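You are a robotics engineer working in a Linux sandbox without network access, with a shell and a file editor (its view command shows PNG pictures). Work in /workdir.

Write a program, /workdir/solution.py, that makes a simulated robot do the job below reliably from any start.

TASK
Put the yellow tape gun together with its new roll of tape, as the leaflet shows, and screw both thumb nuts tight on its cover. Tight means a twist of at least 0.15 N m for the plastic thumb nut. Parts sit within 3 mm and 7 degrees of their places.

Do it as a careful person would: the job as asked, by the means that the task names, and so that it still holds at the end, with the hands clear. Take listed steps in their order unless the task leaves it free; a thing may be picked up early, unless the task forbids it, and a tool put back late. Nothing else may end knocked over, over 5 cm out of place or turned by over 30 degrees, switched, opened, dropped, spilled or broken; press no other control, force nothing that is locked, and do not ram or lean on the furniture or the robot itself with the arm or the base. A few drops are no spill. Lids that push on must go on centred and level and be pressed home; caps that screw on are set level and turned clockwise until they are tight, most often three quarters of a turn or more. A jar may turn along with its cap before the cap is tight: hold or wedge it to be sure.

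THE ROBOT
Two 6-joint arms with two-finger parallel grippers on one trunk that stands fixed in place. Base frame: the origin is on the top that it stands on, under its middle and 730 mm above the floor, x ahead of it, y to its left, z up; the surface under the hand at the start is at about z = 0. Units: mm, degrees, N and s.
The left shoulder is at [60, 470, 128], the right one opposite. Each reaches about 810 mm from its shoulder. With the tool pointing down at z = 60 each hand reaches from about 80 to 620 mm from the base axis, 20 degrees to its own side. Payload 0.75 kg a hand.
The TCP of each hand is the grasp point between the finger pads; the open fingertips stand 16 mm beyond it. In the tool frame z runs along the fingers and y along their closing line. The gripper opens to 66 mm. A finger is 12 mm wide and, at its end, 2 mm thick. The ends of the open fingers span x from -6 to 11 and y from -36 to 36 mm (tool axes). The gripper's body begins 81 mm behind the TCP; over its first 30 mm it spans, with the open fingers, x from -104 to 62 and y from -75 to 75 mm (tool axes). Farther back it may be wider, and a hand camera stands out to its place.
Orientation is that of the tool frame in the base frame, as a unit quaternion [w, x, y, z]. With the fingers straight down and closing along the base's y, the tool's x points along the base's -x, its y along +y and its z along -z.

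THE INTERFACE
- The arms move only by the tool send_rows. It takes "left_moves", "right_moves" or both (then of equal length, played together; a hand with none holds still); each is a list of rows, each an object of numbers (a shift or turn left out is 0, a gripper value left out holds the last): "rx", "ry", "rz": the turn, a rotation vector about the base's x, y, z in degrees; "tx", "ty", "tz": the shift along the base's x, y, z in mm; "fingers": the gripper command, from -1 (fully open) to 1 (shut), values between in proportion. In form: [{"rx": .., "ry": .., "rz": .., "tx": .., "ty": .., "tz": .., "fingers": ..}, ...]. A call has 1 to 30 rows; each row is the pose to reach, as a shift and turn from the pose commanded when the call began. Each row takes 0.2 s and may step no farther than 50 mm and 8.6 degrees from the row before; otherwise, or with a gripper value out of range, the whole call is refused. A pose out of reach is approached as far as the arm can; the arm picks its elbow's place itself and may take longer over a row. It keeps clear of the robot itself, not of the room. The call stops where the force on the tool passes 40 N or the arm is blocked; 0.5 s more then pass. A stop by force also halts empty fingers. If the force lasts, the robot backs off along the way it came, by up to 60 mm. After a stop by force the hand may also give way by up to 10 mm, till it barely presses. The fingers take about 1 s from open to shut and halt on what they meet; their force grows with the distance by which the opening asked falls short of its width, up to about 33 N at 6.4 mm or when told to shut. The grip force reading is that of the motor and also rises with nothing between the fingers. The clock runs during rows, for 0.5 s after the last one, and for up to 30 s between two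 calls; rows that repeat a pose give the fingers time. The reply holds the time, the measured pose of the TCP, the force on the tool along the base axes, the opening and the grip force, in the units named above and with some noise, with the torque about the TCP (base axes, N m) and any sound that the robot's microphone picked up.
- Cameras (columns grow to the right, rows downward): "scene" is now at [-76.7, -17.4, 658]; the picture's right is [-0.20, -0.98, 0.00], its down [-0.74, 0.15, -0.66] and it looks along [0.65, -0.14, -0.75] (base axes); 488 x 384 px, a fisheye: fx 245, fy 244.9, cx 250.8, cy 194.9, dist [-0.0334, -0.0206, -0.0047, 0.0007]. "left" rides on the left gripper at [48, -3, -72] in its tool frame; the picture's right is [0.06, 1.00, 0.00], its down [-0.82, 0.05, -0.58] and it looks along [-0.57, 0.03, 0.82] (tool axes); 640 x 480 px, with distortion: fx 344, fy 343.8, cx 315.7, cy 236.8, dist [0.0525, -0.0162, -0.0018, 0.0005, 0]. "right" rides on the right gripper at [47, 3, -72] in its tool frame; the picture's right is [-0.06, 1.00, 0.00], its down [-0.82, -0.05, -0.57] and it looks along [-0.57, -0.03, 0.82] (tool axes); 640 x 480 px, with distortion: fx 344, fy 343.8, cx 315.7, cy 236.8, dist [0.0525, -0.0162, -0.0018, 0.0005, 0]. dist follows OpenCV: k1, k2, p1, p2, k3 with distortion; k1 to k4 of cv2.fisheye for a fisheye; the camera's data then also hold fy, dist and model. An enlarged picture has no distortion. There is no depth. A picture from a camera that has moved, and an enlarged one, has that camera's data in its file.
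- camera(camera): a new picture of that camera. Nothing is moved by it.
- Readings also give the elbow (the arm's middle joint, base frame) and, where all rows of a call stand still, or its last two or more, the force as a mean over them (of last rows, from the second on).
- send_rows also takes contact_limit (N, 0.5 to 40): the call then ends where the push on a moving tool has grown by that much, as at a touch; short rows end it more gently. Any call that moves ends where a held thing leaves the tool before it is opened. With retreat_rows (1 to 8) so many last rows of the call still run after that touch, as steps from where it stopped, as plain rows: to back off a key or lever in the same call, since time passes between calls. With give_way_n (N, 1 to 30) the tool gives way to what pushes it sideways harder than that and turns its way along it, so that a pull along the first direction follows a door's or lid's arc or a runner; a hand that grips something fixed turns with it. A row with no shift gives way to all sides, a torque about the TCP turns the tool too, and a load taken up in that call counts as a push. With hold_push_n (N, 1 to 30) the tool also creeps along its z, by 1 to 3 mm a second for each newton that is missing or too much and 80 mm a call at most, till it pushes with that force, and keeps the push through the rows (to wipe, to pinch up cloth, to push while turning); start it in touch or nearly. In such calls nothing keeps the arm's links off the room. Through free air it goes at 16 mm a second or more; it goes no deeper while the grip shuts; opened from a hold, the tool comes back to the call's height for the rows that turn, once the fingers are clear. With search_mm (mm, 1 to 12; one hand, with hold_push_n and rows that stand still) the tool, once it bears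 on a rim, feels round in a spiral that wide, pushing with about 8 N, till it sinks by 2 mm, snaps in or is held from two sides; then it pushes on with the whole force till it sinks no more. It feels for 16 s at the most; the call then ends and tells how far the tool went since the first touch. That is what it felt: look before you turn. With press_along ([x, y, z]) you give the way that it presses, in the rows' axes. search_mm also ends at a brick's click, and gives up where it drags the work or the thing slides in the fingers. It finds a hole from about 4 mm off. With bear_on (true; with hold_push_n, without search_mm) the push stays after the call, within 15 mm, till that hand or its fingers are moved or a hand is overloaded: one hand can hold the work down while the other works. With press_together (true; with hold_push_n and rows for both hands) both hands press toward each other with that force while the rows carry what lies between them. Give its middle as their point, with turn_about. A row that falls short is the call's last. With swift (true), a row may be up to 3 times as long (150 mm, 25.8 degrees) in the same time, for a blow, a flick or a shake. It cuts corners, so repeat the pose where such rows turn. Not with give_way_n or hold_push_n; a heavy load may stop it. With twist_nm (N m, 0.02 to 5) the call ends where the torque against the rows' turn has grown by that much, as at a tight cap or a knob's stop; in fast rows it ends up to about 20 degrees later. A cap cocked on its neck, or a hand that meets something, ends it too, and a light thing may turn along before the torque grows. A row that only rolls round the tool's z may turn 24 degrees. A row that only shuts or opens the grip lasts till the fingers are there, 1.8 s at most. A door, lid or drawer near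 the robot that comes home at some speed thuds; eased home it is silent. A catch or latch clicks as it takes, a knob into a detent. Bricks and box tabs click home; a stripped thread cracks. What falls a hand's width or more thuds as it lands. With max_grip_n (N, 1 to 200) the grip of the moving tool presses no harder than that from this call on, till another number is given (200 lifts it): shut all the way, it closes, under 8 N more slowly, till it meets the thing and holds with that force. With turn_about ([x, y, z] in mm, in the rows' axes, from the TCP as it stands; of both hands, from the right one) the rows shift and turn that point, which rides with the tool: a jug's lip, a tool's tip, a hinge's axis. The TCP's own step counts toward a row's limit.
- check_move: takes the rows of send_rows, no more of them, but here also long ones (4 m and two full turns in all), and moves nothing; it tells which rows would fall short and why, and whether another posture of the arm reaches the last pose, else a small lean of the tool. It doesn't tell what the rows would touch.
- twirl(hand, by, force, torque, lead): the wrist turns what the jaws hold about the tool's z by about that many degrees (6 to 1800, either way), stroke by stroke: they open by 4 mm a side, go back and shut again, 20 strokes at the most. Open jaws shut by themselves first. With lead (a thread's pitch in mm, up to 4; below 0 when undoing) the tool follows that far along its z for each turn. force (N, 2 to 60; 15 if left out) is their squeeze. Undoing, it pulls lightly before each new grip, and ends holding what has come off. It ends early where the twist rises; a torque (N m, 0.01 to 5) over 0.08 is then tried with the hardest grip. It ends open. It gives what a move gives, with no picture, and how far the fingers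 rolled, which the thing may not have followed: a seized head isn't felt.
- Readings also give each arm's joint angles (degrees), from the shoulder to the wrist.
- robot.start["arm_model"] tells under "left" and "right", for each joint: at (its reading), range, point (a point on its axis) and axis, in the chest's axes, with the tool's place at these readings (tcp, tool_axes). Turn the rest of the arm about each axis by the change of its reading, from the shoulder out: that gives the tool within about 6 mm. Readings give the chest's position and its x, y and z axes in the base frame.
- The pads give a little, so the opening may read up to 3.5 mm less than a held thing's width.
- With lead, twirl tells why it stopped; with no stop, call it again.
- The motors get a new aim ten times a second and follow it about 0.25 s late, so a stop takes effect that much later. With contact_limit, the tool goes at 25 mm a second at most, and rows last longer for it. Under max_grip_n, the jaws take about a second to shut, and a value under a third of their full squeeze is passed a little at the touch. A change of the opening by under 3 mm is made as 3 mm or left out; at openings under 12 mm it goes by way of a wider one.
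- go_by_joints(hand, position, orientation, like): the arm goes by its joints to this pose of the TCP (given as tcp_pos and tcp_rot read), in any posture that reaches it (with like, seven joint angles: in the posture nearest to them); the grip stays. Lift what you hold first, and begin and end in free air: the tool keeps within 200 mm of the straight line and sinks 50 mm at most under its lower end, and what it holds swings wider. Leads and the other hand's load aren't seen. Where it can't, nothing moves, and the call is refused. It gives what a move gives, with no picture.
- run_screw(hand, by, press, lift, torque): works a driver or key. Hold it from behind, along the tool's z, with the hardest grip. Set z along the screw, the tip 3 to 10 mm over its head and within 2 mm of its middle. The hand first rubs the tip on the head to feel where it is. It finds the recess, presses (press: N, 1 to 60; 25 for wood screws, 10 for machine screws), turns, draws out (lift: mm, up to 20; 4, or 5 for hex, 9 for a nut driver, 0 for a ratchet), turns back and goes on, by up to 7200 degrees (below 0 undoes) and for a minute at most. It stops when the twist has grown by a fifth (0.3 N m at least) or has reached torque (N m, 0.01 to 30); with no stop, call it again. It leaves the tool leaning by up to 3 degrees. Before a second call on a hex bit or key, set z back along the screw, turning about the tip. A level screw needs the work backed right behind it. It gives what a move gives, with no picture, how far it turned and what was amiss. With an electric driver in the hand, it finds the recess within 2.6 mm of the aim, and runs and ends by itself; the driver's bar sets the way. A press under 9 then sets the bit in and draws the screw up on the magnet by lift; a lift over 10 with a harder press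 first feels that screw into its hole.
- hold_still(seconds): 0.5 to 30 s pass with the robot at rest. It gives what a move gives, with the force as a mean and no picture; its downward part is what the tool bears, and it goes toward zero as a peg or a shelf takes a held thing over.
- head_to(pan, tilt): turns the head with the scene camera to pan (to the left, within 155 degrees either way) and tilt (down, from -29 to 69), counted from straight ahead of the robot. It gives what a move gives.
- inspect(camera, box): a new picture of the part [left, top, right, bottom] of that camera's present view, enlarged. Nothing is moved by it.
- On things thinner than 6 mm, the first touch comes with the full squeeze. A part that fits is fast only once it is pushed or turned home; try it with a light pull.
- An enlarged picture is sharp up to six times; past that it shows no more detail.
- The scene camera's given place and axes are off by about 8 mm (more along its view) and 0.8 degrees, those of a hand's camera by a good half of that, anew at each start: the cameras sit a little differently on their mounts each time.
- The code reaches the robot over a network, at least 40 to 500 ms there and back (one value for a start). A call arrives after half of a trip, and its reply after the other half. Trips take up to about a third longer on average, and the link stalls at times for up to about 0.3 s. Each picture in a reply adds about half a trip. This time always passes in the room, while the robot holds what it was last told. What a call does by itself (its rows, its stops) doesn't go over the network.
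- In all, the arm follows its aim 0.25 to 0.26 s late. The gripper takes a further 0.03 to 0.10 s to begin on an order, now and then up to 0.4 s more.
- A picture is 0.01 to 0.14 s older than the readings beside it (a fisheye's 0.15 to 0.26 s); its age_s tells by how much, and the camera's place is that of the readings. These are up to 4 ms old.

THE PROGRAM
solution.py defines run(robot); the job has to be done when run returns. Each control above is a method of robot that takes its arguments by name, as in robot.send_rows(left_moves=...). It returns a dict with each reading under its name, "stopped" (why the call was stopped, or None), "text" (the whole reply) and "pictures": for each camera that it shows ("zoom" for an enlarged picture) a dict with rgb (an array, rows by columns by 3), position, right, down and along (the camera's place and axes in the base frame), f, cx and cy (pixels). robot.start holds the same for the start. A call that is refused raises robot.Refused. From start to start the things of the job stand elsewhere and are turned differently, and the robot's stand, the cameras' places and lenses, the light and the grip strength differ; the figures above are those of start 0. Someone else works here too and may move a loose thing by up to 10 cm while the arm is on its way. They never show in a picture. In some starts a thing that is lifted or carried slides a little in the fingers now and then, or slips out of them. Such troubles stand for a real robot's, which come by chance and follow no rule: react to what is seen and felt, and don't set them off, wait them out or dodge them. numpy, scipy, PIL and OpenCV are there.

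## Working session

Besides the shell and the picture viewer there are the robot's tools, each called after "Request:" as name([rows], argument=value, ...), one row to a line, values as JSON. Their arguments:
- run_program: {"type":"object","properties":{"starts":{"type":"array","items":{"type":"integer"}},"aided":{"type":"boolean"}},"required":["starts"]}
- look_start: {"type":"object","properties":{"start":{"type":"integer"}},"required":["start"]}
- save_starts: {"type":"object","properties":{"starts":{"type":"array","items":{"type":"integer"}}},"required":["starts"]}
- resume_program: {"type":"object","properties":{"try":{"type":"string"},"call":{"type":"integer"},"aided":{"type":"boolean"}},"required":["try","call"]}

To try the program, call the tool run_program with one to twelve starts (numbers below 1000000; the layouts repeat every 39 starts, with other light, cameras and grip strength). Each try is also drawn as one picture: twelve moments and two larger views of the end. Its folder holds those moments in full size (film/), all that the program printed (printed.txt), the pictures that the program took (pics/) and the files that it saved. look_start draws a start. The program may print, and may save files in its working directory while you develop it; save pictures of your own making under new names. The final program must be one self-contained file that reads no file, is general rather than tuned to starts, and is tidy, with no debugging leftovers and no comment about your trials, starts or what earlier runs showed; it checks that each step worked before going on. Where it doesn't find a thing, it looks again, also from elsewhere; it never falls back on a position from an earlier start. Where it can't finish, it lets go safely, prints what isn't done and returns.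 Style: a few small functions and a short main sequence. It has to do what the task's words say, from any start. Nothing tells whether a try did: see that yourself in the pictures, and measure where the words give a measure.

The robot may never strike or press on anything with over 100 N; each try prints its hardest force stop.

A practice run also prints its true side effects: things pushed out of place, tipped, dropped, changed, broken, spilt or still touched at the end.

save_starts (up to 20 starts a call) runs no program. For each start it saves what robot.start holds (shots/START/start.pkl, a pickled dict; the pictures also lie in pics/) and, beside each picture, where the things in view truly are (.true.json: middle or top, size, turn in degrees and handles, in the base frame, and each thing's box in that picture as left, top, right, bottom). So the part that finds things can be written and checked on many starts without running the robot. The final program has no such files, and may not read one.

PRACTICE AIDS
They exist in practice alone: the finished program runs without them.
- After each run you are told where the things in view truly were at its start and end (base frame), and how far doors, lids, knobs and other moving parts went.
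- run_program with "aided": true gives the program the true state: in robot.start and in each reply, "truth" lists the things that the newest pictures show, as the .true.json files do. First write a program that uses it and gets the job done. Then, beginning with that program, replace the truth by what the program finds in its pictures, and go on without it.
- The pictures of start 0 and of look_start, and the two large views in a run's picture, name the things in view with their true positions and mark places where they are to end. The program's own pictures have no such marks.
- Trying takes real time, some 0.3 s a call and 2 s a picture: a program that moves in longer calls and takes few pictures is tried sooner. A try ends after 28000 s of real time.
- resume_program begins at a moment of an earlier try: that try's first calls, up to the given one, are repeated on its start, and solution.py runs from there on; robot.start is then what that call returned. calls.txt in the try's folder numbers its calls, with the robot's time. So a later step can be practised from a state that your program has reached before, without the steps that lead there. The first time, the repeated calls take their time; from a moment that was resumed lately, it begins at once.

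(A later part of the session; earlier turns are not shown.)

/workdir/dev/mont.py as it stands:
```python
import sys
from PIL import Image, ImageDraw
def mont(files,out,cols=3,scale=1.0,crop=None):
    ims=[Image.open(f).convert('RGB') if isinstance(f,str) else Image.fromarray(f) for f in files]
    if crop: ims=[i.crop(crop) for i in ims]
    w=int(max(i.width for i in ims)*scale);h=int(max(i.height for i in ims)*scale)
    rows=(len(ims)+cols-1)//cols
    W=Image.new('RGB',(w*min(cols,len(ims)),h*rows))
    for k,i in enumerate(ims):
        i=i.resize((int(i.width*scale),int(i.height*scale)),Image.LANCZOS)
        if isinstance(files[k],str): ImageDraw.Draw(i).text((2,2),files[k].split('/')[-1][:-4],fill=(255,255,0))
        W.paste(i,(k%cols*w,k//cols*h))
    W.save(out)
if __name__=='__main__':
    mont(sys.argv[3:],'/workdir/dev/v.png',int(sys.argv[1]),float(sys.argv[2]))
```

View /workdir/dev/v.png

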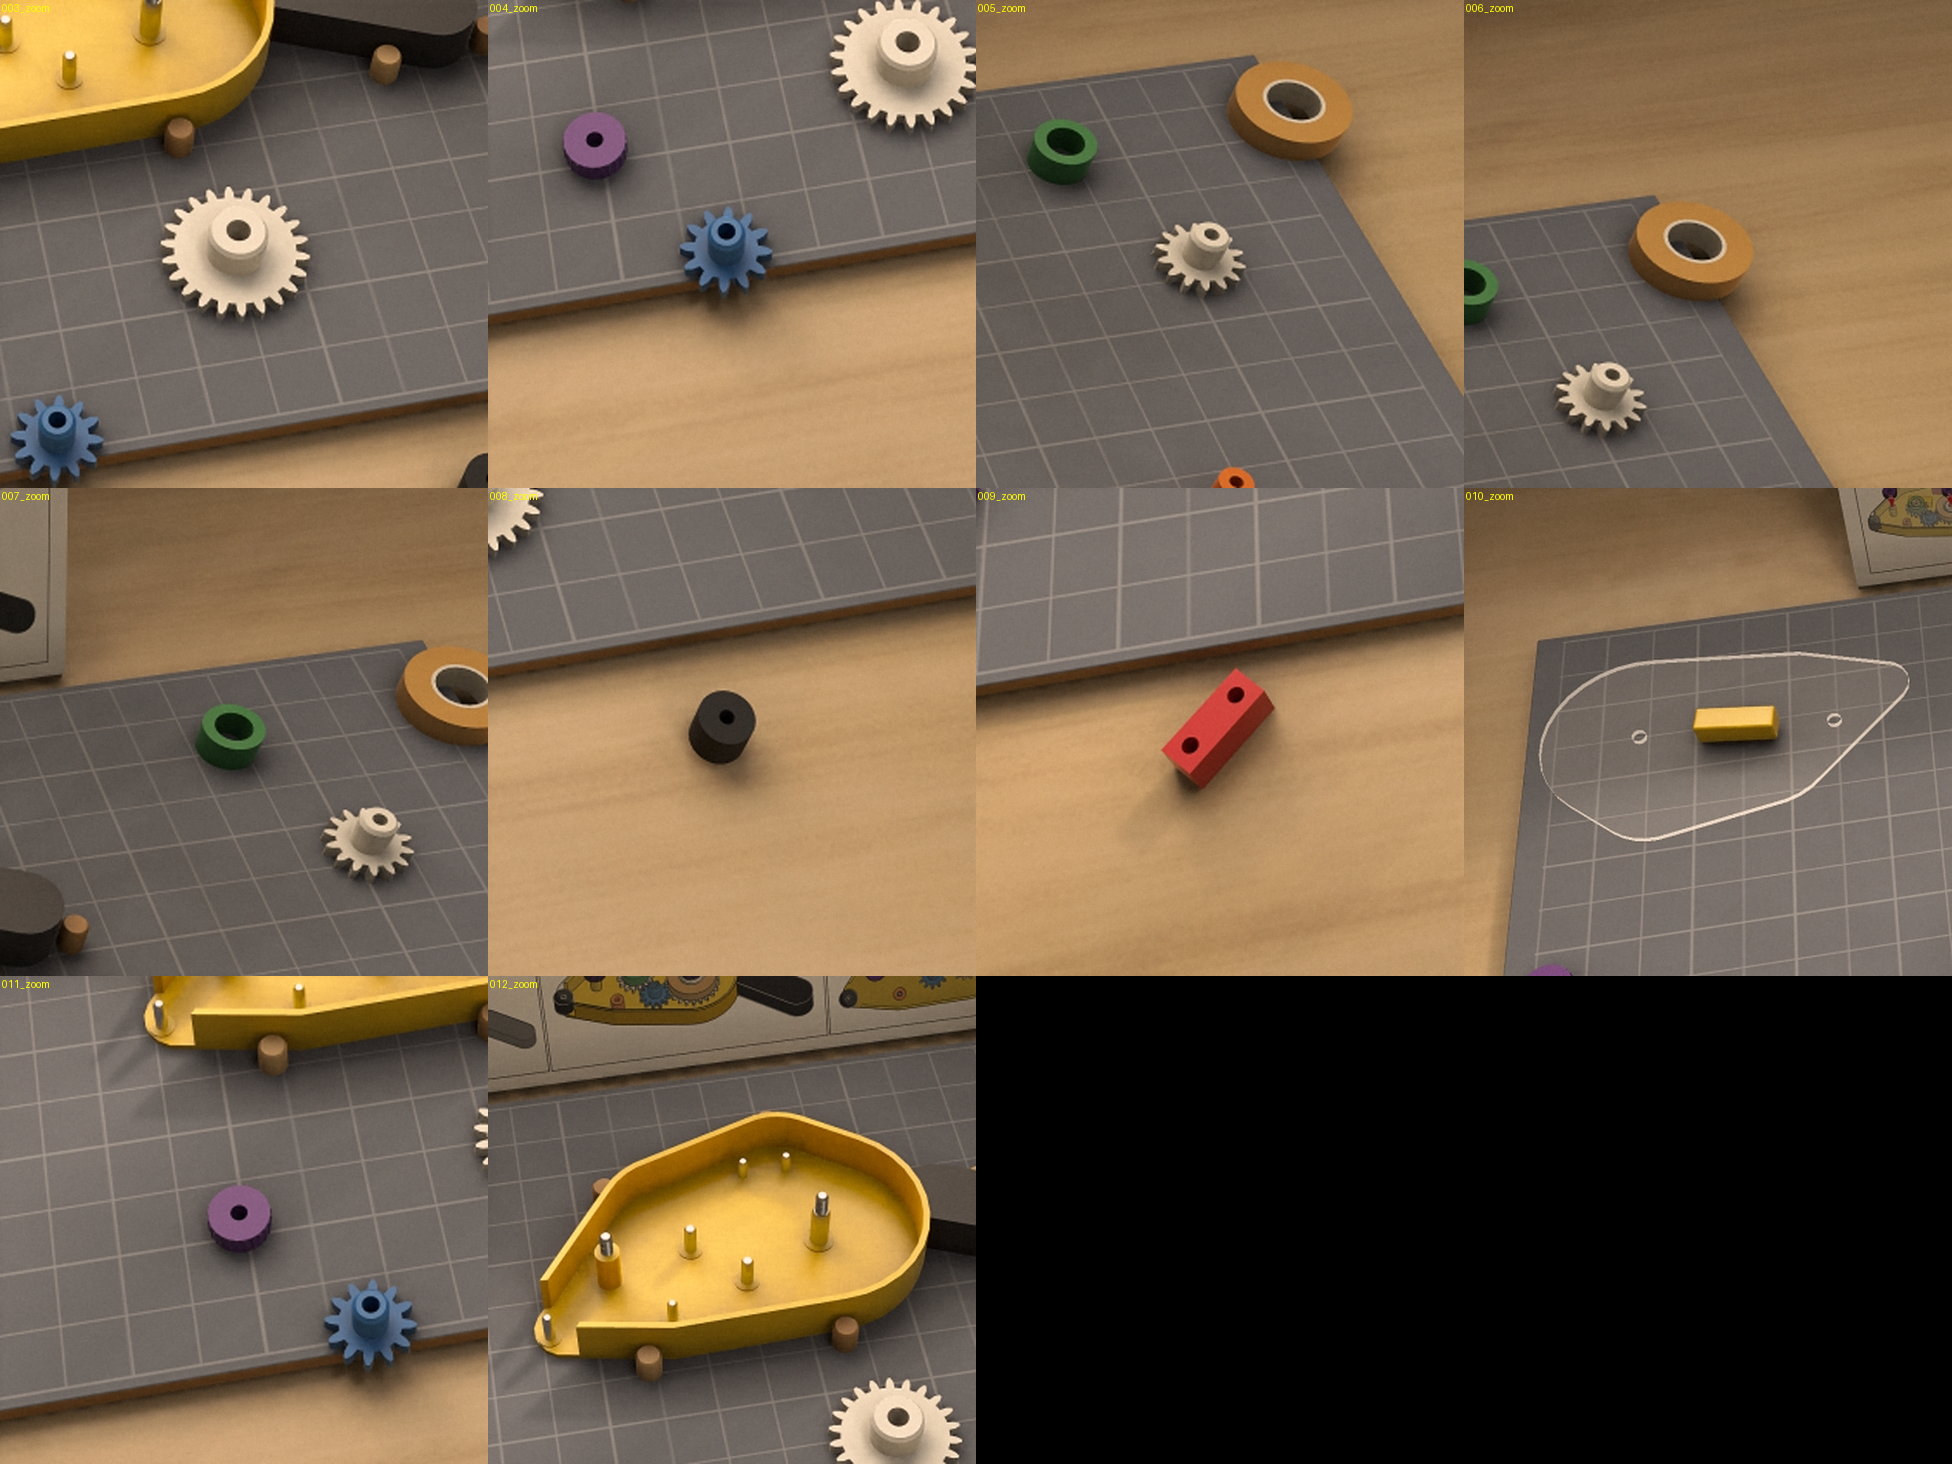

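```bash
cd /workdir && P=runs/005_start9/pics; python3 dev/mont.py 3 1 $P/015_right.png $P/016_zoom.png $P/018_right.png $P/019_zoom.png $P/021_right.png runs/005_start9/film/11*
```

```text
(no output)
```

View /workdir/dev/v.png

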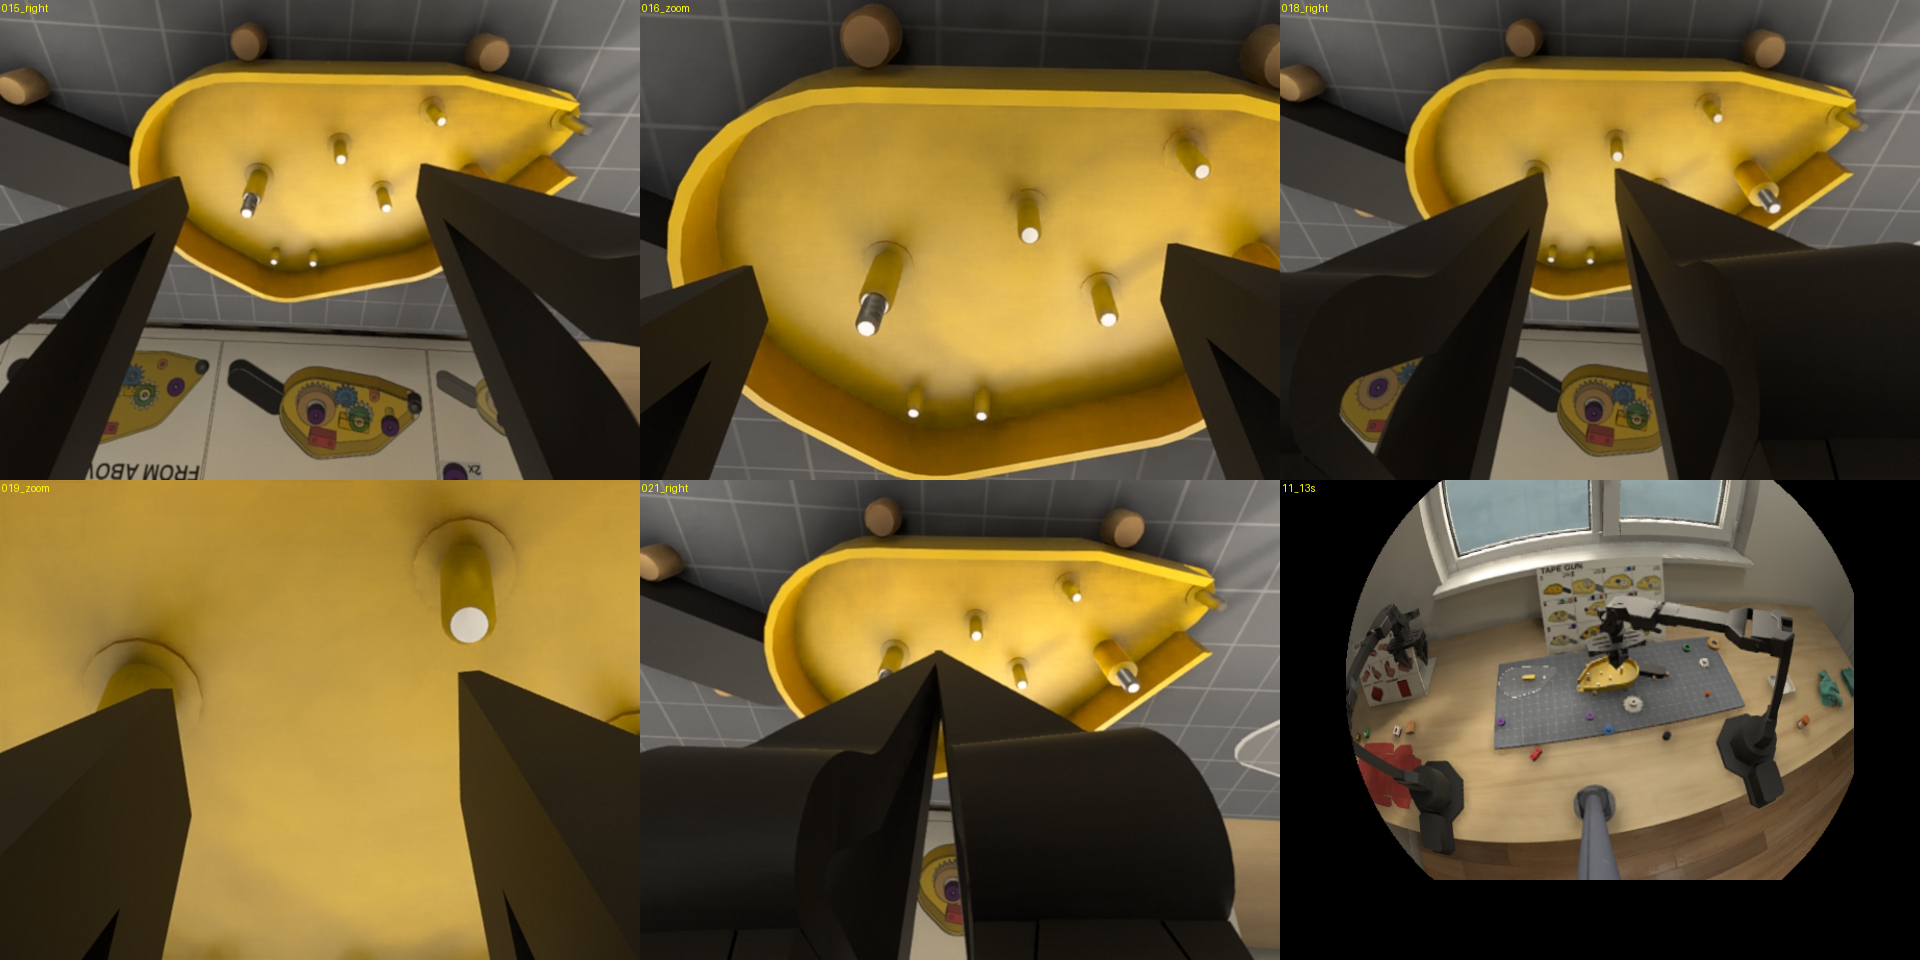

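```bash
cd /workdir && cat > dev/rec.py <<'E'
"""Development recorder: logs each call and its reply (without pixels)."""
import pickle, time
class Rec:
    def __init__(s, robot):
        s._r=robot; s.start=robot.start; s.Refused=robot.Refused; s.n=0; s._f=open('log.pkl','wb'); s._put('start',{},robot.start)
    def _put(s,name,kw,r):
        q={k:v for k,v in r.items() if k!='pictures'}
        q['pictures']={c:{k:v for k,v in p.items() if k!='rgb'} for c,p in r.get('pictures',{}).items()}
        pickle.dump((s.n,name,kw,q,time.time()),s._f); s._f.flush()
    def note(s,tag,**kw):
        pickle.dump((s.n,'note',tag,kw,time.time()),s._f); s._f.flush()
    def __getattr__(s,name):
        f=getattr(s._r,name)
        def g(**kw):
            r=f(**kw); s.n+=1; s._put(name,kw,r); return r
        return g
def load(d):
    out=[]
    with open(d+'/log.pkl','rb') as f:
        while True:
            try: out.append(pickle.load(f))
            except EOFError: return out
E
cat > dev/base.py <<'E'
import numpy as np, cv2
from scipy.spatial.transform import Rotation as Rot
DOWN=np.diag([-1.,1,-1])
def rz(a): return Rot.from_euler('z',a,degrees=True).as_matrix()
def rv(v): return Rot.from_rotvec(v,degrees=True).as_matrix()
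def pose(R,p):
    T=np.eye(4);T[:3,:3]=R;T[:3,3]=p;return T
def tcp(r,h):
    return pose(Rot.from_quat(r[h+'_tcp_rot'],scalar_first=True).as_matrix(),r[h+'_tcp_pos'])
def fish(p,X):
    d=np.array(X,float)-p['position']
    x,y,z=d@p['right'],d@p['down'],d@p['along']
    r=np.hypot(x,y); th=np.arctan2(r,z); k=p['dist']
    td=th*(1+k[0]*th**2+k[1]*th**4+k[2]*th**6+k[3]*th**8)
    return p['cx']+p['f']*td*x/r,p['cy']+p['fy']*td*y/r
def rows_to(A,B,step=35,turn=7):
    d=B[:3,3]-A[:3,3]; w=Rot.from_matrix(B[:3,:3]@A[:3,:3].T).as_rotvec(degrees=True)
    n=int(max(1,np.ceil(np.linalg.norm(d)/step),np.ceil(np.linalg.norm(w)/turn)))
    return [dict(zip(('tx','ty','tz','rx','ry','rz'),map(float,np.r_[d,w]*i/n))) for i in range(1,n+1)]
E
cat > solution.py <<'E'
import sys; sys.path.insert(0,'/workdir/dev')
from base import *; from rec import Rec
import time
def run(robot):
    t0=time.time()
    robot=Rec(robot); r=robot.start
    cmd={h:tcp(r,h) for h in ('left','right')}
    def go(h,p,R=DOWN):
        B=pose(R,p); r=robot.send_rows(**{h+'_moves':rows_to(cmd[h],B)}); cmd[h]=B
        if r['stopped']: print(r['stopped'])
        return r
    robot.head_to(pan=-15,tilt=60)
    go('left',[300,500,280]); go('right',[300,-640,300])
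    p=robot.camera(camera='scene')['pictures']['scene']
    for x in (130,280,440):
        for y in (260,90,-80,-250,-440):
            u,v=fish(p,[x,y,11]); h=36
            robot.inspect(camera='scene',box=[u-h,v-h,u+h,v+h])
    for b in ([0,0,488,384],[100,100,400,300],[150,100,250,300]):
        z=robot.inspect(camera='scene',box=b); print(b,z['text'],z['pictures']['zoom']['rgb'].shape,z['pictures']['zoom']['f'])
    for b in ([0,0,640,480],[100,100,400,300],[150,100,250,300]):
        z=robot.inspect(camera='right',box=b); print(b,z['text'],z['pictures']['zoom']['rgb'].shape,z['pictures']['zoom']['f'])
    robot.note('steps')
    P=np.array([360,-80,100.])
    go('right',P)
    for d in ([0,0,0],[0,-2,0],[2,0,0],[-5,5,0],[0,0,-20],[0,0,20]):
        P=P+d; go('right',P)
        for i in range(5):
            robot.camera(camera='right'); r=robot.hold_still(seconds=[.5,.5,1,2,4][i])
    print(t0,time.time())
E
```

```text
(no output)
```

Request:
run_program(starts=[0,1,2,4])

```text
start 0: the program ran to its end; ended at 100 s after 92 calls; force stops 0; side effects: none; picture: runs/006_start0/film.png
truly, at the start (base frame, mm): large reel gear middle [232.0, -475.0, 20.0], turned -119.0 degrees; idler gear middle [160.0, -243.0, 11.0], turned -3.0 degrees; small winding gear middle [340.0, -467.0, 22.0], turned 64.0 degrees; adhesive tape roll middle [314.0, -373.0, 17.0], turned -20.0 degrees; take-up spool middle [465.0, -400.0, 18.0], turned 125.0 degrees; nose roller middle [285.0, -75.0, 21.0], turned 110.0 degrees; reel guard middle [166.0, -55.0, 9.0], turned -102.0 degrees; tape gun cover middle [440.0, 252.0, 19.0], turned 147.0 degrees; plastic thumb nut middle [281.0, 89.0, 16.0], turned 127.0 degrees; plastic thumb nut middle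 [232.0, 96.0, 16.0], turned -38.0 degrees; grey project board middle [345.0, -80.0, 13.0], turned -90.0 degrees; tape gun body middle [386.0, -92.0, 30.0], turned -90.0 degrees; tape gun leaflet middle [610.0, -80.0, 133.0], turned -90.0 degrees; white tray middle [230.0, -680.0, 14.0], turned -90.0 degrees
truly, at the end (base frame, mm): large reel gear middle [232.0, -475.0, 20.0], turned -119.0 degrees; idler gear middle [160.0, -243.0, 11.0], turned -3.0 degrees; small winding gear middle [340.0, -467.0, 22.0], turned 64.0 degrees; adhesive tape roll middle [314.0, -373.0, 17.0], turned -20.0 degrees; take-up spool middle [465.0, -400.0, 18.0], turned 125.0 degrees; nose roller middle [285.0, -75.0, 21.0], turned 110.0 degrees; reel guard middle [166.0, -55.0, 9.0], turned -102.0 degrees; tape gun cover middle [440.0, 252.0, 19.0], turned 147.0 degrees; plastic thumb nut middle [281.0, 89.0, 16.0], turned 127.0 degrees; plastic thumb nut middle [232.0, 96.0, 16.0], turned -38.0 degrees; tape gun body middle [386.0, -92.0, 30.0], turned -90.0 degrees; grey project board middle [345.0, -80.0, 13.0], turned -90.0 degrees; tape gun leaflet middle [610.0, -80.0, 133.0], turned -90.0 degrees; wooden stamp middle [290.0, 670.0, 11.0], turned -82.0 degrees; box leaflet middle [518.0, 830.0, 133.0], turned -90.0 degrees
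[0, 0, 488, 384] 0.46 times; it has an f, cx and cy of its own (488, 488, 3) 113.8
[100, 100, 400, 300] 1.26 times; it has an f, cx and cy of its own (488, 488, 3) 307.9
[150, 100, 250, 300] 2.12 times; it has an f, cx and cy of its own (488, 488, 3) 519.2
[0, 0, 640, 480] 1.02 times; it has an f, cx and cy of its own (480, 640, 3) 351.0
[100, 100, 400, 300] 2.16 times; it has an f, cx and cy of its own (480, 640, 3) 743.8
[150, 100, 250, 300] 2.42 times; it has an f, cx and cy of its own (480, 640, 3) 832.2
1798694973.744714 1798695044.3650944

start 1: the program ran to its end; ended at 118 s after 92 calls; force stops 0; side effects: none; picture: runs/006_start1/film.png
truly, at the start (base frame, mm): large reel gear middle [265.0, -463.0, 22.0], turned 33.0 degrees; idler gear middle [171.0, -320.0, 16.0], turned 28.0 degrees; small winding gear middle [343.0, -349.0, 22.0], turned 91.0 degrees; adhesive tape roll middle [450.0, -388.0, 17.0], turned -105.0 degrees; nose roller middle [278.0, 140.0, 21.0], turned -128.0 degrees; reel guard middle [210.0, 225.0, 20.0], turned 61.0 degrees; tape gun cover middle [413.0, 278.0, 19.0], turned -154.0 degrees; plastic thumb nut middle [148.0, 102.0, 5.0], turned -15.0 degrees; plastic thumb nut middle [148.0, -178.0, 5.0], turned -170.0 degrees; tape gun body middle [386.0, -92.0, 30.0], turned -90.0 degrees; wooden stamp middle [290.0, 670.0, 11.0], turned -82.0 degrees; grey project board middle [345.0, -80.0, 13.0], turned -90.0 degrees; box leaflet middle [518.0, 830.0, 133.0], turned -90.0 degrees; tape gun leaflet middle [610.0, -80.0, 133.0], turned -90.0 degrees; white tray middle [230.0, -680.0, 14.0], turned -90.0 degrees
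truly, at the end (base frame, mm): large reel gear middle [265.0, -463.0, 22.0], turned 33.0 degrees; idler gear middle [171.0, -320.0, 16.0], turned 28.0 degrees; small winding gear middle [343.0, -349.0, 22.0], turned 91.0 degrees; adhesive tape roll middle [450.0, -388.0, 17.0], turned -105.0 degrees; nose roller middle [278.0, 140.0, 21.0], turned -128.0 degrees; reel guard middle [210.0, 225.0, 20.0], turned 61.0 degrees; tape gun cover middle [413.0, 278.0, 19.0], turned -154.0 degrees; plastic thumb nut middle [148.0, 102.0, 5.0], turned -15.0 degrees; plastic thumb nut middle [148.0, -178.0, 5.0], turned -170.0 degrees; tape gun body middle [386.0, -92.0, 30.0], turned -90.0 degrees; grey project board middle [345.0, -80.0, 13.0], turned -90.0 degrees; tape gun leaflet middle [610.0, -80.0, 133.0], turned -90.0 degrees; wooden stamp middle [290.0, 670.0, 11.0], turned -82.0 degrees; box leaflet middle [518.0, 830.0, 133.0], turned -90.0 degrees
[0, 0, 488, 384] 0.46 times; it has an f, cx and cy of its own (488, 488, 3) 113.8
[100, 100, 400, 300] 1.26 times; it has an f, cx and cy of its own (488, 488, 3) 307.9
[150, 100, 250, 300] 2.12 times; it has an f, cx and cy of its own (488, 488, 3) 519.2
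[0, 0, 640, 480] 1.02 times; it has an f, cx and cy of its own (480, 640, 3) 351.0
[100, 100, 400, 300] 2.16 times; it has an f, cx and cy of its own (480, 640, 3) 743.8
[150, 100, 250, 300] 2.42 times; it has an f, cx and cy of its own (480, 640, 3) 832.2
1798694973.5026712 1798695054.7390447

start 2: the program ran to its end; ended at 88 s after 92 calls; force stops 0; side effects: none; picture: runs/006_start2/film.png
truly, at the start (base frame, mm): large reel gear middle [227.0, -399.0, 22.0], turned 122.0 degrees; idler gear middle [290.0, -222.0, 22.0], turned -180.0 degrees; small winding gear middle [313.0, -488.0, 16.0], turned -156.0 degrees; adhesive tape roll middle [441.0, -341.0, 17.0], turned -124.0 degrees; take-up spool middle [441.0, -463.0, 18.0], turned -119.0 degrees; nose roller middle [200.0, -177.0, 21.0], turned 171.0 degrees; reel guard middle [223.0, -261.0, 20.0], turned 134.0 degrees; tape gun cover middle [345.0, 268.0, 19.0], turned 75.0 degrees; plastic thumb nut middle [210.0, 273.0, 16.0], turned 0.0 degrees; plastic thumb nut middle [80.0, 68.0, 5.0], turned -147.0 degrees; wooden stamp middle [290.0, 670.0, 11.0], turned -82.0 degrees; box leaflet middle [518.0, 830.0, 133.0], turned -90.0 degrees; white tray middle [230.0, -680.0, 14.0], turned -90.0 degrees; tape gun body middle [386.0, -92.0, 30.0], turned -90.0 degrees
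truly, at the end (base frame, mm): large reel gear middle [227.0, -399.0, 22.0], turned 122.0 degrees; idler gear middle [290.0, -222.0, 22.0], turned -180.0 degrees; small winding gear middle [313.0, -488.0, 16.0], turned -156.0 degrees; adhesive tape roll middle [441.0, -341.0, 17.0], turned -124.0 degrees; take-up spool middle [441.0, -463.0, 18.0], turned -119.0 degrees; nose roller middle [200.0, -177.0, 21.0], turned 171.0 degrees; reel guard middle [223.0, -261.0, 20.0], turned 134.0 degrees; tape gun cover middle [345.0, 268.0, 19.0], turned 75.0 degrees; plastic thumb nut middle [210.0, 273.0, 16.0], turned 0.0 degrees; plastic thumb nut middle [80.0, 68.0, 5.0], turned -147.0 degrees; tape gun body middle [386.0, -92.0, 30.0], turned -90.0 degrees; grey project board middle [345.0, -80.0, 13.0], turned -90.0 degrees; tape gun leaflet middle [610.0, -80.0, 133.0], turned -90.0 degrees; wooden stamp middle [290.0, 670.0, 11.0], turned -82.0 degrees; box leaflet middle [518.0, 830.0, 133.0], turned -90.0 degrees
[0, 0, 488, 384] 0.46 times; it has an f, cx and cy of its own (488, 488, 3) 113.8
[100, 100, 400, 300] 1.26 times; it has an f, cx and cy of its own (488, 488, 3) 307.9
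[150, 100, 250, 300] 2.12 times; it has an f, cx and cy of its own (488, 488, 3) 519.2
[0, 0, 640, 480] 1.02 times; it has an f, cx and cy of its own (480, 640, 3) 351.0
[100, 100, 400, 300] 2.16 times; it has an f, cx and cy of its own (480, 640, 3) 743.8
[150, 100, 250, 300] 2.42 times; it has an f, cx and cy of its own (480, 640, 3) 832.2
1798694973.8747902 1798695041.17476

start 4: the program ran to its end; ended at 102 s after 92 calls; force stops 0; side effects: none; picture: runs/006_start4/film.png
truly, at the start (base frame, mm): large reel gear middle [161.0, -240.0, 16.0], turned 107.0 degrees; idler gear middle [182.0, -326.0, 18.0], turned 132.0 degrees; small winding gear middle [330.0, -414.0, 22.0], turned -97.0 degrees; adhesive tape roll middle [456.0, -398.0, 17.0], turned -56.0 degrees; take-up spool middle [407.0, -317.0, 18.0], turned 29.0 degrees; nose roller middle [175.0, 38.0, 10.0], turned 119.0 degrees; reel guard middle [197.0, -163.0, 20.0], turned 106.0 degrees; tape gun cover middle [341.0, 190.0, 19.0], turned 16.0 degrees; plastic thumb nut middle [145.0, -171.0, 5.0], turned -6.0 degrees; plastic thumb nut middle [279.0, 52.0, 16.0], turned 69.0 degrees; wooden stamp middle [290.0, 670.0, 11.0], turned -82.0 degrees; box leaflet middle [519.0, 830.0, 133.0], turned -90.0 degrees; tape gun body middle [386.0, -92.0, 30.0], turned -90.0 degrees; grey project board middle [345.0, -80.0, 13.0], turned -90.0 degrees
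truly, at the end (base frame, mm): large reel gear middle [161.0, -240.0, 16.0], turned 107.0 degrees; idler gear middle [182.0, -326.0, 18.0], turned 132.0 degrees; small winding gear middle [330.0, -414.0, 22.0], turned -97.0 degrees; adhesive tape roll middle [456.0, -398.0, 17.0], turned -56.0 degrees; take-up spool middle [407.0, -317.0, 18.0], turned 29.0 degrees; nose roller middle [175.0, 38.0, 10.0], turned 119.0 degrees; reel guard middle [197.0, -163.0, 20.0], turned 106.0 degrees; tape gun cover middle [341.0, 190.0, 19.0], turned 16.0 degrees; plastic thumb nut middle [145.0, -171.0, 5.0], turned -6.0 degrees; plastic thumb nut middle [279.0, 52.0, 16.0], turned 69.0 degrees; tape gun body middle [386.0, -92.0, 30.0], turned -90.0 degrees; grey project board middle [345.0, -80.0, 13.0], turned -90.0 degrees; tape gun leaflet middle [613.0, -60.0, 133.0], turned -90.0 degrees; wooden stamp middle [290.0, 670.0, 11.0], turned -82.0 degrees; box leaflet middle [519.0, 830.0, 133.0], turned -90.0 degrees
[0, 0, 488, 384] 0.46 times; it has an f, cx and cy of its own (488, 488, 3) 113.8
[100, 100, 400, 300] 1.26 times; it has an f, cx and cy of its own (488, 488, 3) 307.9
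[150, 100, 250, 300] 2.12 times; it has an f, cx and cy of its own (488, 488, 3) 519.2
[0, 0, 640, 480] 1.02 times; it has an f, cx and cy of its own (480, 640, 3) 351.0
[100, 100, 400, 300] 2.16 times; it has an f, cx and cy of its own (480, 640, 3) 743.8
[150, 100, 250, 300] 2.42 times; it has an f, cx and cy of its own (480, 640, 3) 832.2
1798694973.5062132 1798695045.1437721
```

```bash
cd /workdir; cat > dev/t1.py <<'E'
import sys; sys.path.insert(0,'/workdir/dev')
from base import *; from rec import load
for d in ['runs/006_start0','runs/006_start2']:
    L=load(d); on=False; print(d)
    for n,name,kw,r,t in L:
        if name=='note': on=True; continue
        if on and name in('send_rows','hold_still'):
            if name=='send_rows': print('\nmove',{k:round(v,1) for k,v in kw['right_moves'][-1].items() if abs(v)>.01},end=' ')
            print(r['clock'],r['right_tcp_pos'],end=' | ')
            if name=='send_rows' or kw['seconds']==4: print('F',r['right_force'],end='')
    print()
E
python3 dev/t1.py; cat > dev/ortho.py <<'E'
import sys; sys.path.insert(0,'/workdir/dev')
from base import *; from rec import load
d='runs/006_start0'
L=load(d)
s=0.5
xs=np.arange(560,20,-s); ys=np.arange(380,-560,-s)
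X=np.stack(np.broadcast_arrays(xs[:,None],ys[None],11.),-1)
out=np.zeros(X.shape,np.uint8)
for n,name,kw,r,t in L:
    if name=='inspect' and n<20:
        p=r['pictures']['zoom']; im=cv2.imread(f'{d}/pics/{n:03d}_zoom.png')
        D=X-p['position']; z=D@p['along']; u=(D@p['right'])/z*p['f']+p['cx']; v=(D@p['down'])/z*p['f']+p['cy']
        m=(u>0)&(u<487)&(v>0)&(v<487)
        out[m]=cv2.remap(im,u.astype('f4'),v.astype('f4'),cv2.INTER_LINEAR)[m]
        print(p['f'],end=' ')
cv2.imwrite('dev/v.png',out)
E
python3 dev/ortho.py
```

```text
runs/006_start0

move {'tx': 60.0, 'ty': 560.0, 'tz': -200.0} 17.7 [357.7, -84.7, 96.3] | F [-8.4, -11.4, -2.0]
move {} 18.6 [358.0, -83.4, 96.0] | F [-8.4, -11.9, -2.5]20.1 [358.1, -83.1, 96.2] | 21.5 [358.1, -82.9, 96.3] | 23.5 [358.4, -82.7, 96.3] | 26.4 [358.4, -82.4, 96.3] | 31.4 [358.3, -81.9, 96.0] | F [-3.2, -5.8, -1.3]
move {'ty': -2.0} 32.3 [358.2, -82.0, 95.8] | F [3.1, 4.3, 2.7]33.8 [358.1, -82.2, 95.5] | 35.2 [358.2, -82.6, 95.2] | 37.2 [358.1, -82.8, 94.8] | 40.2 [358.1, -83.0, 94.6] | 45.1 [357.9, -83.2, 93.8] | F [0.4, 0.1, 1.4]
move {'tx': 2.0} 46.0 [358.1, -83.4, 93.8] | F [-5.4, -6.0, -1.8]47.5 [358.5, -83.6, 94.0] | 48.9 [358.7, -83.6, 94.1] | 50.9 [358.9, -83.6, 94.2] | 53.9 [359.1, -83.5, 94.5] | 58.8 [359.5, -83.5, 94.4] | F [-2.2, -2.8, 0.2]
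move {'tx': -5.0, 'ty': 5.0} 59.7 [356.5, -80.7, 94.7] | F [-7.6, -11.6, -2.4]61.2 [356.4, -80.3, 94.9] | 62.6 [356.3, -80.0, 95.0] | 64.6 [356.3, -79.8, 95.1] | 67.6 [356.3, -79.5, 95.1] | 72.5 [356.3, -79.3, 94.9] | F [-1.9, -4.0, -0.3]
move {'tz': -20.0} 73.4 [356.8, -78.6, 82.1] | F [1.9, 1.5, 4.6]74.9 [356.9, -78.6, 80.9] | 76.3 [356.8, -78.8, 80.4] | 78.3 [356.4, -79.1, 79.7] | 81.3 [356.3, -79.1, 79.3] | 86.2 [355.9, -79.3, 78.2] | F [-2.6, -1.3, 2.8]
move {'tz': 20.0} 87.1 [354.3, -81.1, 85.1] | F [-4.5, -6.3, -4.8]88.6 [354.3, -81.0, 85.7] | 90.0 [354.4, -80.7, 86.2] | 92.0 [354.6, -80.3, 86.7] | 95.0 [354.7, -80.0, 87.4] | 99.9 [354.5, -79.7, 88.4] | F [-0.2, -0.6, -1.4]
runs/006_start2

move {'tx': 60.0, 'ty': 560.0, 'tz': -200.0} 12.4 [356.9, -85.9, 96.8] | F [-8.8, -10.7, -3.1]
move {} 13.2 [357.6, -84.9, 96.1] | F [-8.9, -12.8, -2.7]14.4 [357.6, -84.6, 96.2] | 15.7 [357.4, -84.3, 96.5] | 17.4 [357.4, -83.9, 96.7] | 20.2 [357.4, -83.6, 96.7] | 25.0 [357.5, -83.2, 96.7] | F [-4.2, -6.2, -0.4]
move {'ty': -2.0} 25.8 [357.5, -83.2, 96.6] | F [0.2, -0.8, 0.8]27.0 [357.4, -83.3, 96.5] | 28.3 [357.4, -83.4, 96.3] | 30.1 [357.4, -83.4, 96.3] | 32.8 [357.4, -83.5, 96.0] | 37.6 [357.3, -83.8, 95.4] | F [-0.8, -0.8, 0.5]
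move {'tx': 2.0} 38.4 [357.7, -84.0, 95.4] | F [-5.3, -6.2, -0.3]39.6 [358.0, -83.8, 95.5] | 40.9 [358.1, -83.8, 95.5] | 42.6 [358.3, -83.8, 95.5] | 45.4 [358.7, -83.8, 95.5] | 50.2 [359.0, -83.9, 95.3] | F [-2.2, -2.9, -0.1]
move {'tx': -5.0, 'ty': 5.0} 51.0 [355.4, -81.5, 95.2] | F [-5.1, -8.4, -1.4]52.2 [355.2, -81.2, 95.3] | 53.5 [355.2, -81.0, 95.4] | 55.3 [355.2, -80.8, 95.5] | 58.0 [355.1, -80.5, 95.5] | 62.8 [355.0, -80.1, 95.3] | F [-2.2, -3.7, -0.9]
move {'tz': -20.0} 63.6 [356.3, -78.6, 81.4] | F [2.2, 2.5, 5.3]64.9 [356.4, -78.1, 80.9] | 66.1 [356.2, -78.2, 80.4] | 67.9 [355.7, -78.6, 80.0] | 70.7 [355.4, -78.6, 78.9] | 75.4 [355.2, -78.9, 78.2] | F [0.1, -1.1, 1.6]
move {'tz': 20.0} 76.2 [353.7, -80.9, 85.8] | F [-5.7, -7.3, -4.9]77.5 [354.0, -80.5, 86.7] | 78.7 [354.1, -80.2, 87.1] | 80.5 [354.0, -80.0, 87.6] | 83.3 [354.2, -79.7, 88.6] | 88.0 [354.3, -79.5, 89.0] | F [-0.7, 0.3, -1.8][ WARN:0@0.185] global loadsave.cpp:275 findDecoder imread_('runs/006_start0/pics/005_zoom.png'): can't open/read file: check file path/integrity
Traceback (most recent call last):
  File "/workdir/dev/ortho.py", line 14, in <module>
    out[m]=cv2.remap(im,u.astype('f4'),v.astype('f4'),cv2.INTER_LINEAR)[m]
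           ~~~~~~~~~^^^^^^^^^^^^^^^^^^^^^^^^^^^^^^^^^^^^^^^^^^^^^^^^^^^
cv2.error: OpenCV(4.12.0) /io/opencv/modules/imgproc/src/imgwarp.cpp:694: error: (-215:Assertion failed) !ssize.empty() in function 'remapBilinear'
```

View /workdir/dev/v.png

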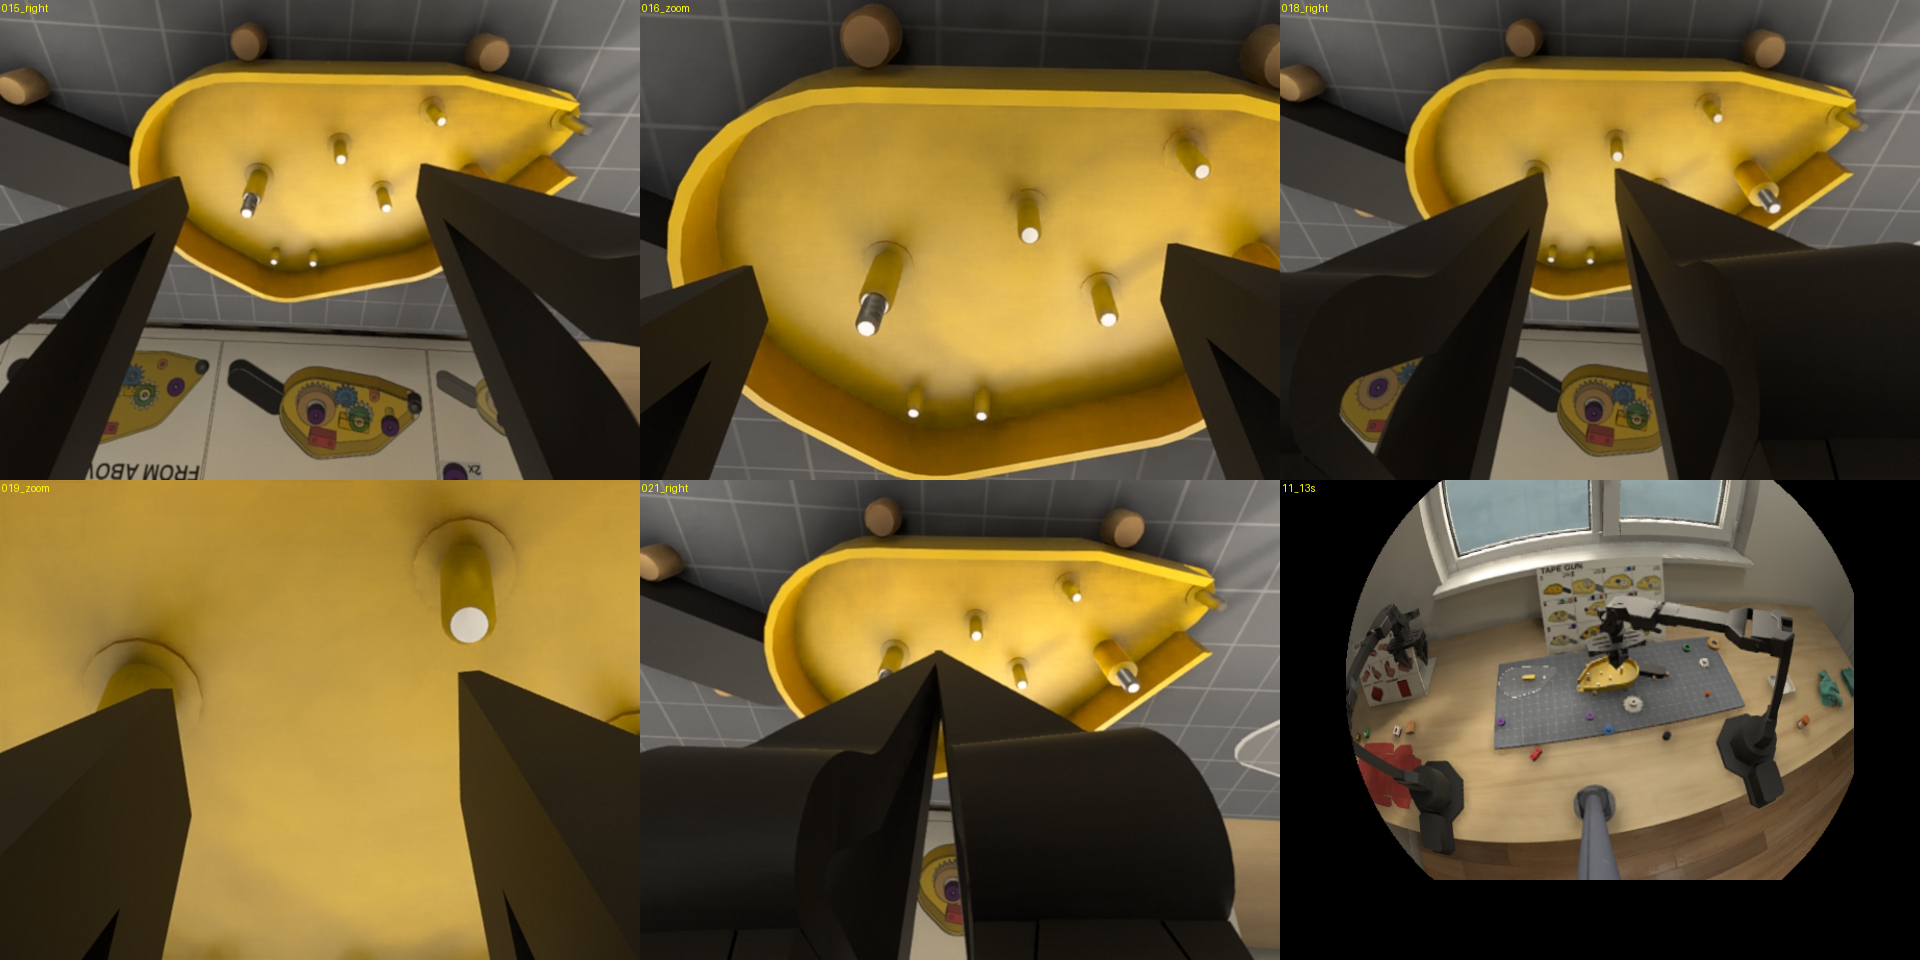

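```bash
cd /workdir && python3 - <<'E'
s=open('dev/rec.py').read()
s=s.replace("            except EOFError: return out\n","""            except Exception: break
    import glob
    files=sorted((f for f in glob.glob(d+'/pics/*.png') if not f.split('/')[-1].startswith('000_')),key=lambda f:int(f.split('/')[-1].split('_')[0]))
    want=[p for e in out if e[1] not in('start','note') for p in e[3]['pictures'].values()]
    files=files[max(0,len(files)-len(want)):] if len(files)>len(want)+1 else files
    for p,f in zip(want,files): p['file']=f
    return out
def pic(e):
    import cv2
    p=dict(next(iter(e[3]['pictures'].values()))); p['rgb']=cv2.imread(p['file'])[...,::-1].copy(); return p
""")
open('dev/rec.py','w').write(s)
E
sed -i "s|f'{d}/pics/{n:03d}_zoom.png'|p['file']|" dev/ortho.py; python3 dev/ortho.py; df -h /workdir
```

```text
1061.5 1421.3 1575.7 1490.6 1238.2 1173.7 1480.3 1623.6 1567.1 1326.6 1178.5 1419.0 1552.8 1517.1 1347.5 Filesystem      Size  Used Avail Use% Mounted on
/dev/vda        252G  1.6G   80G   2% /
```

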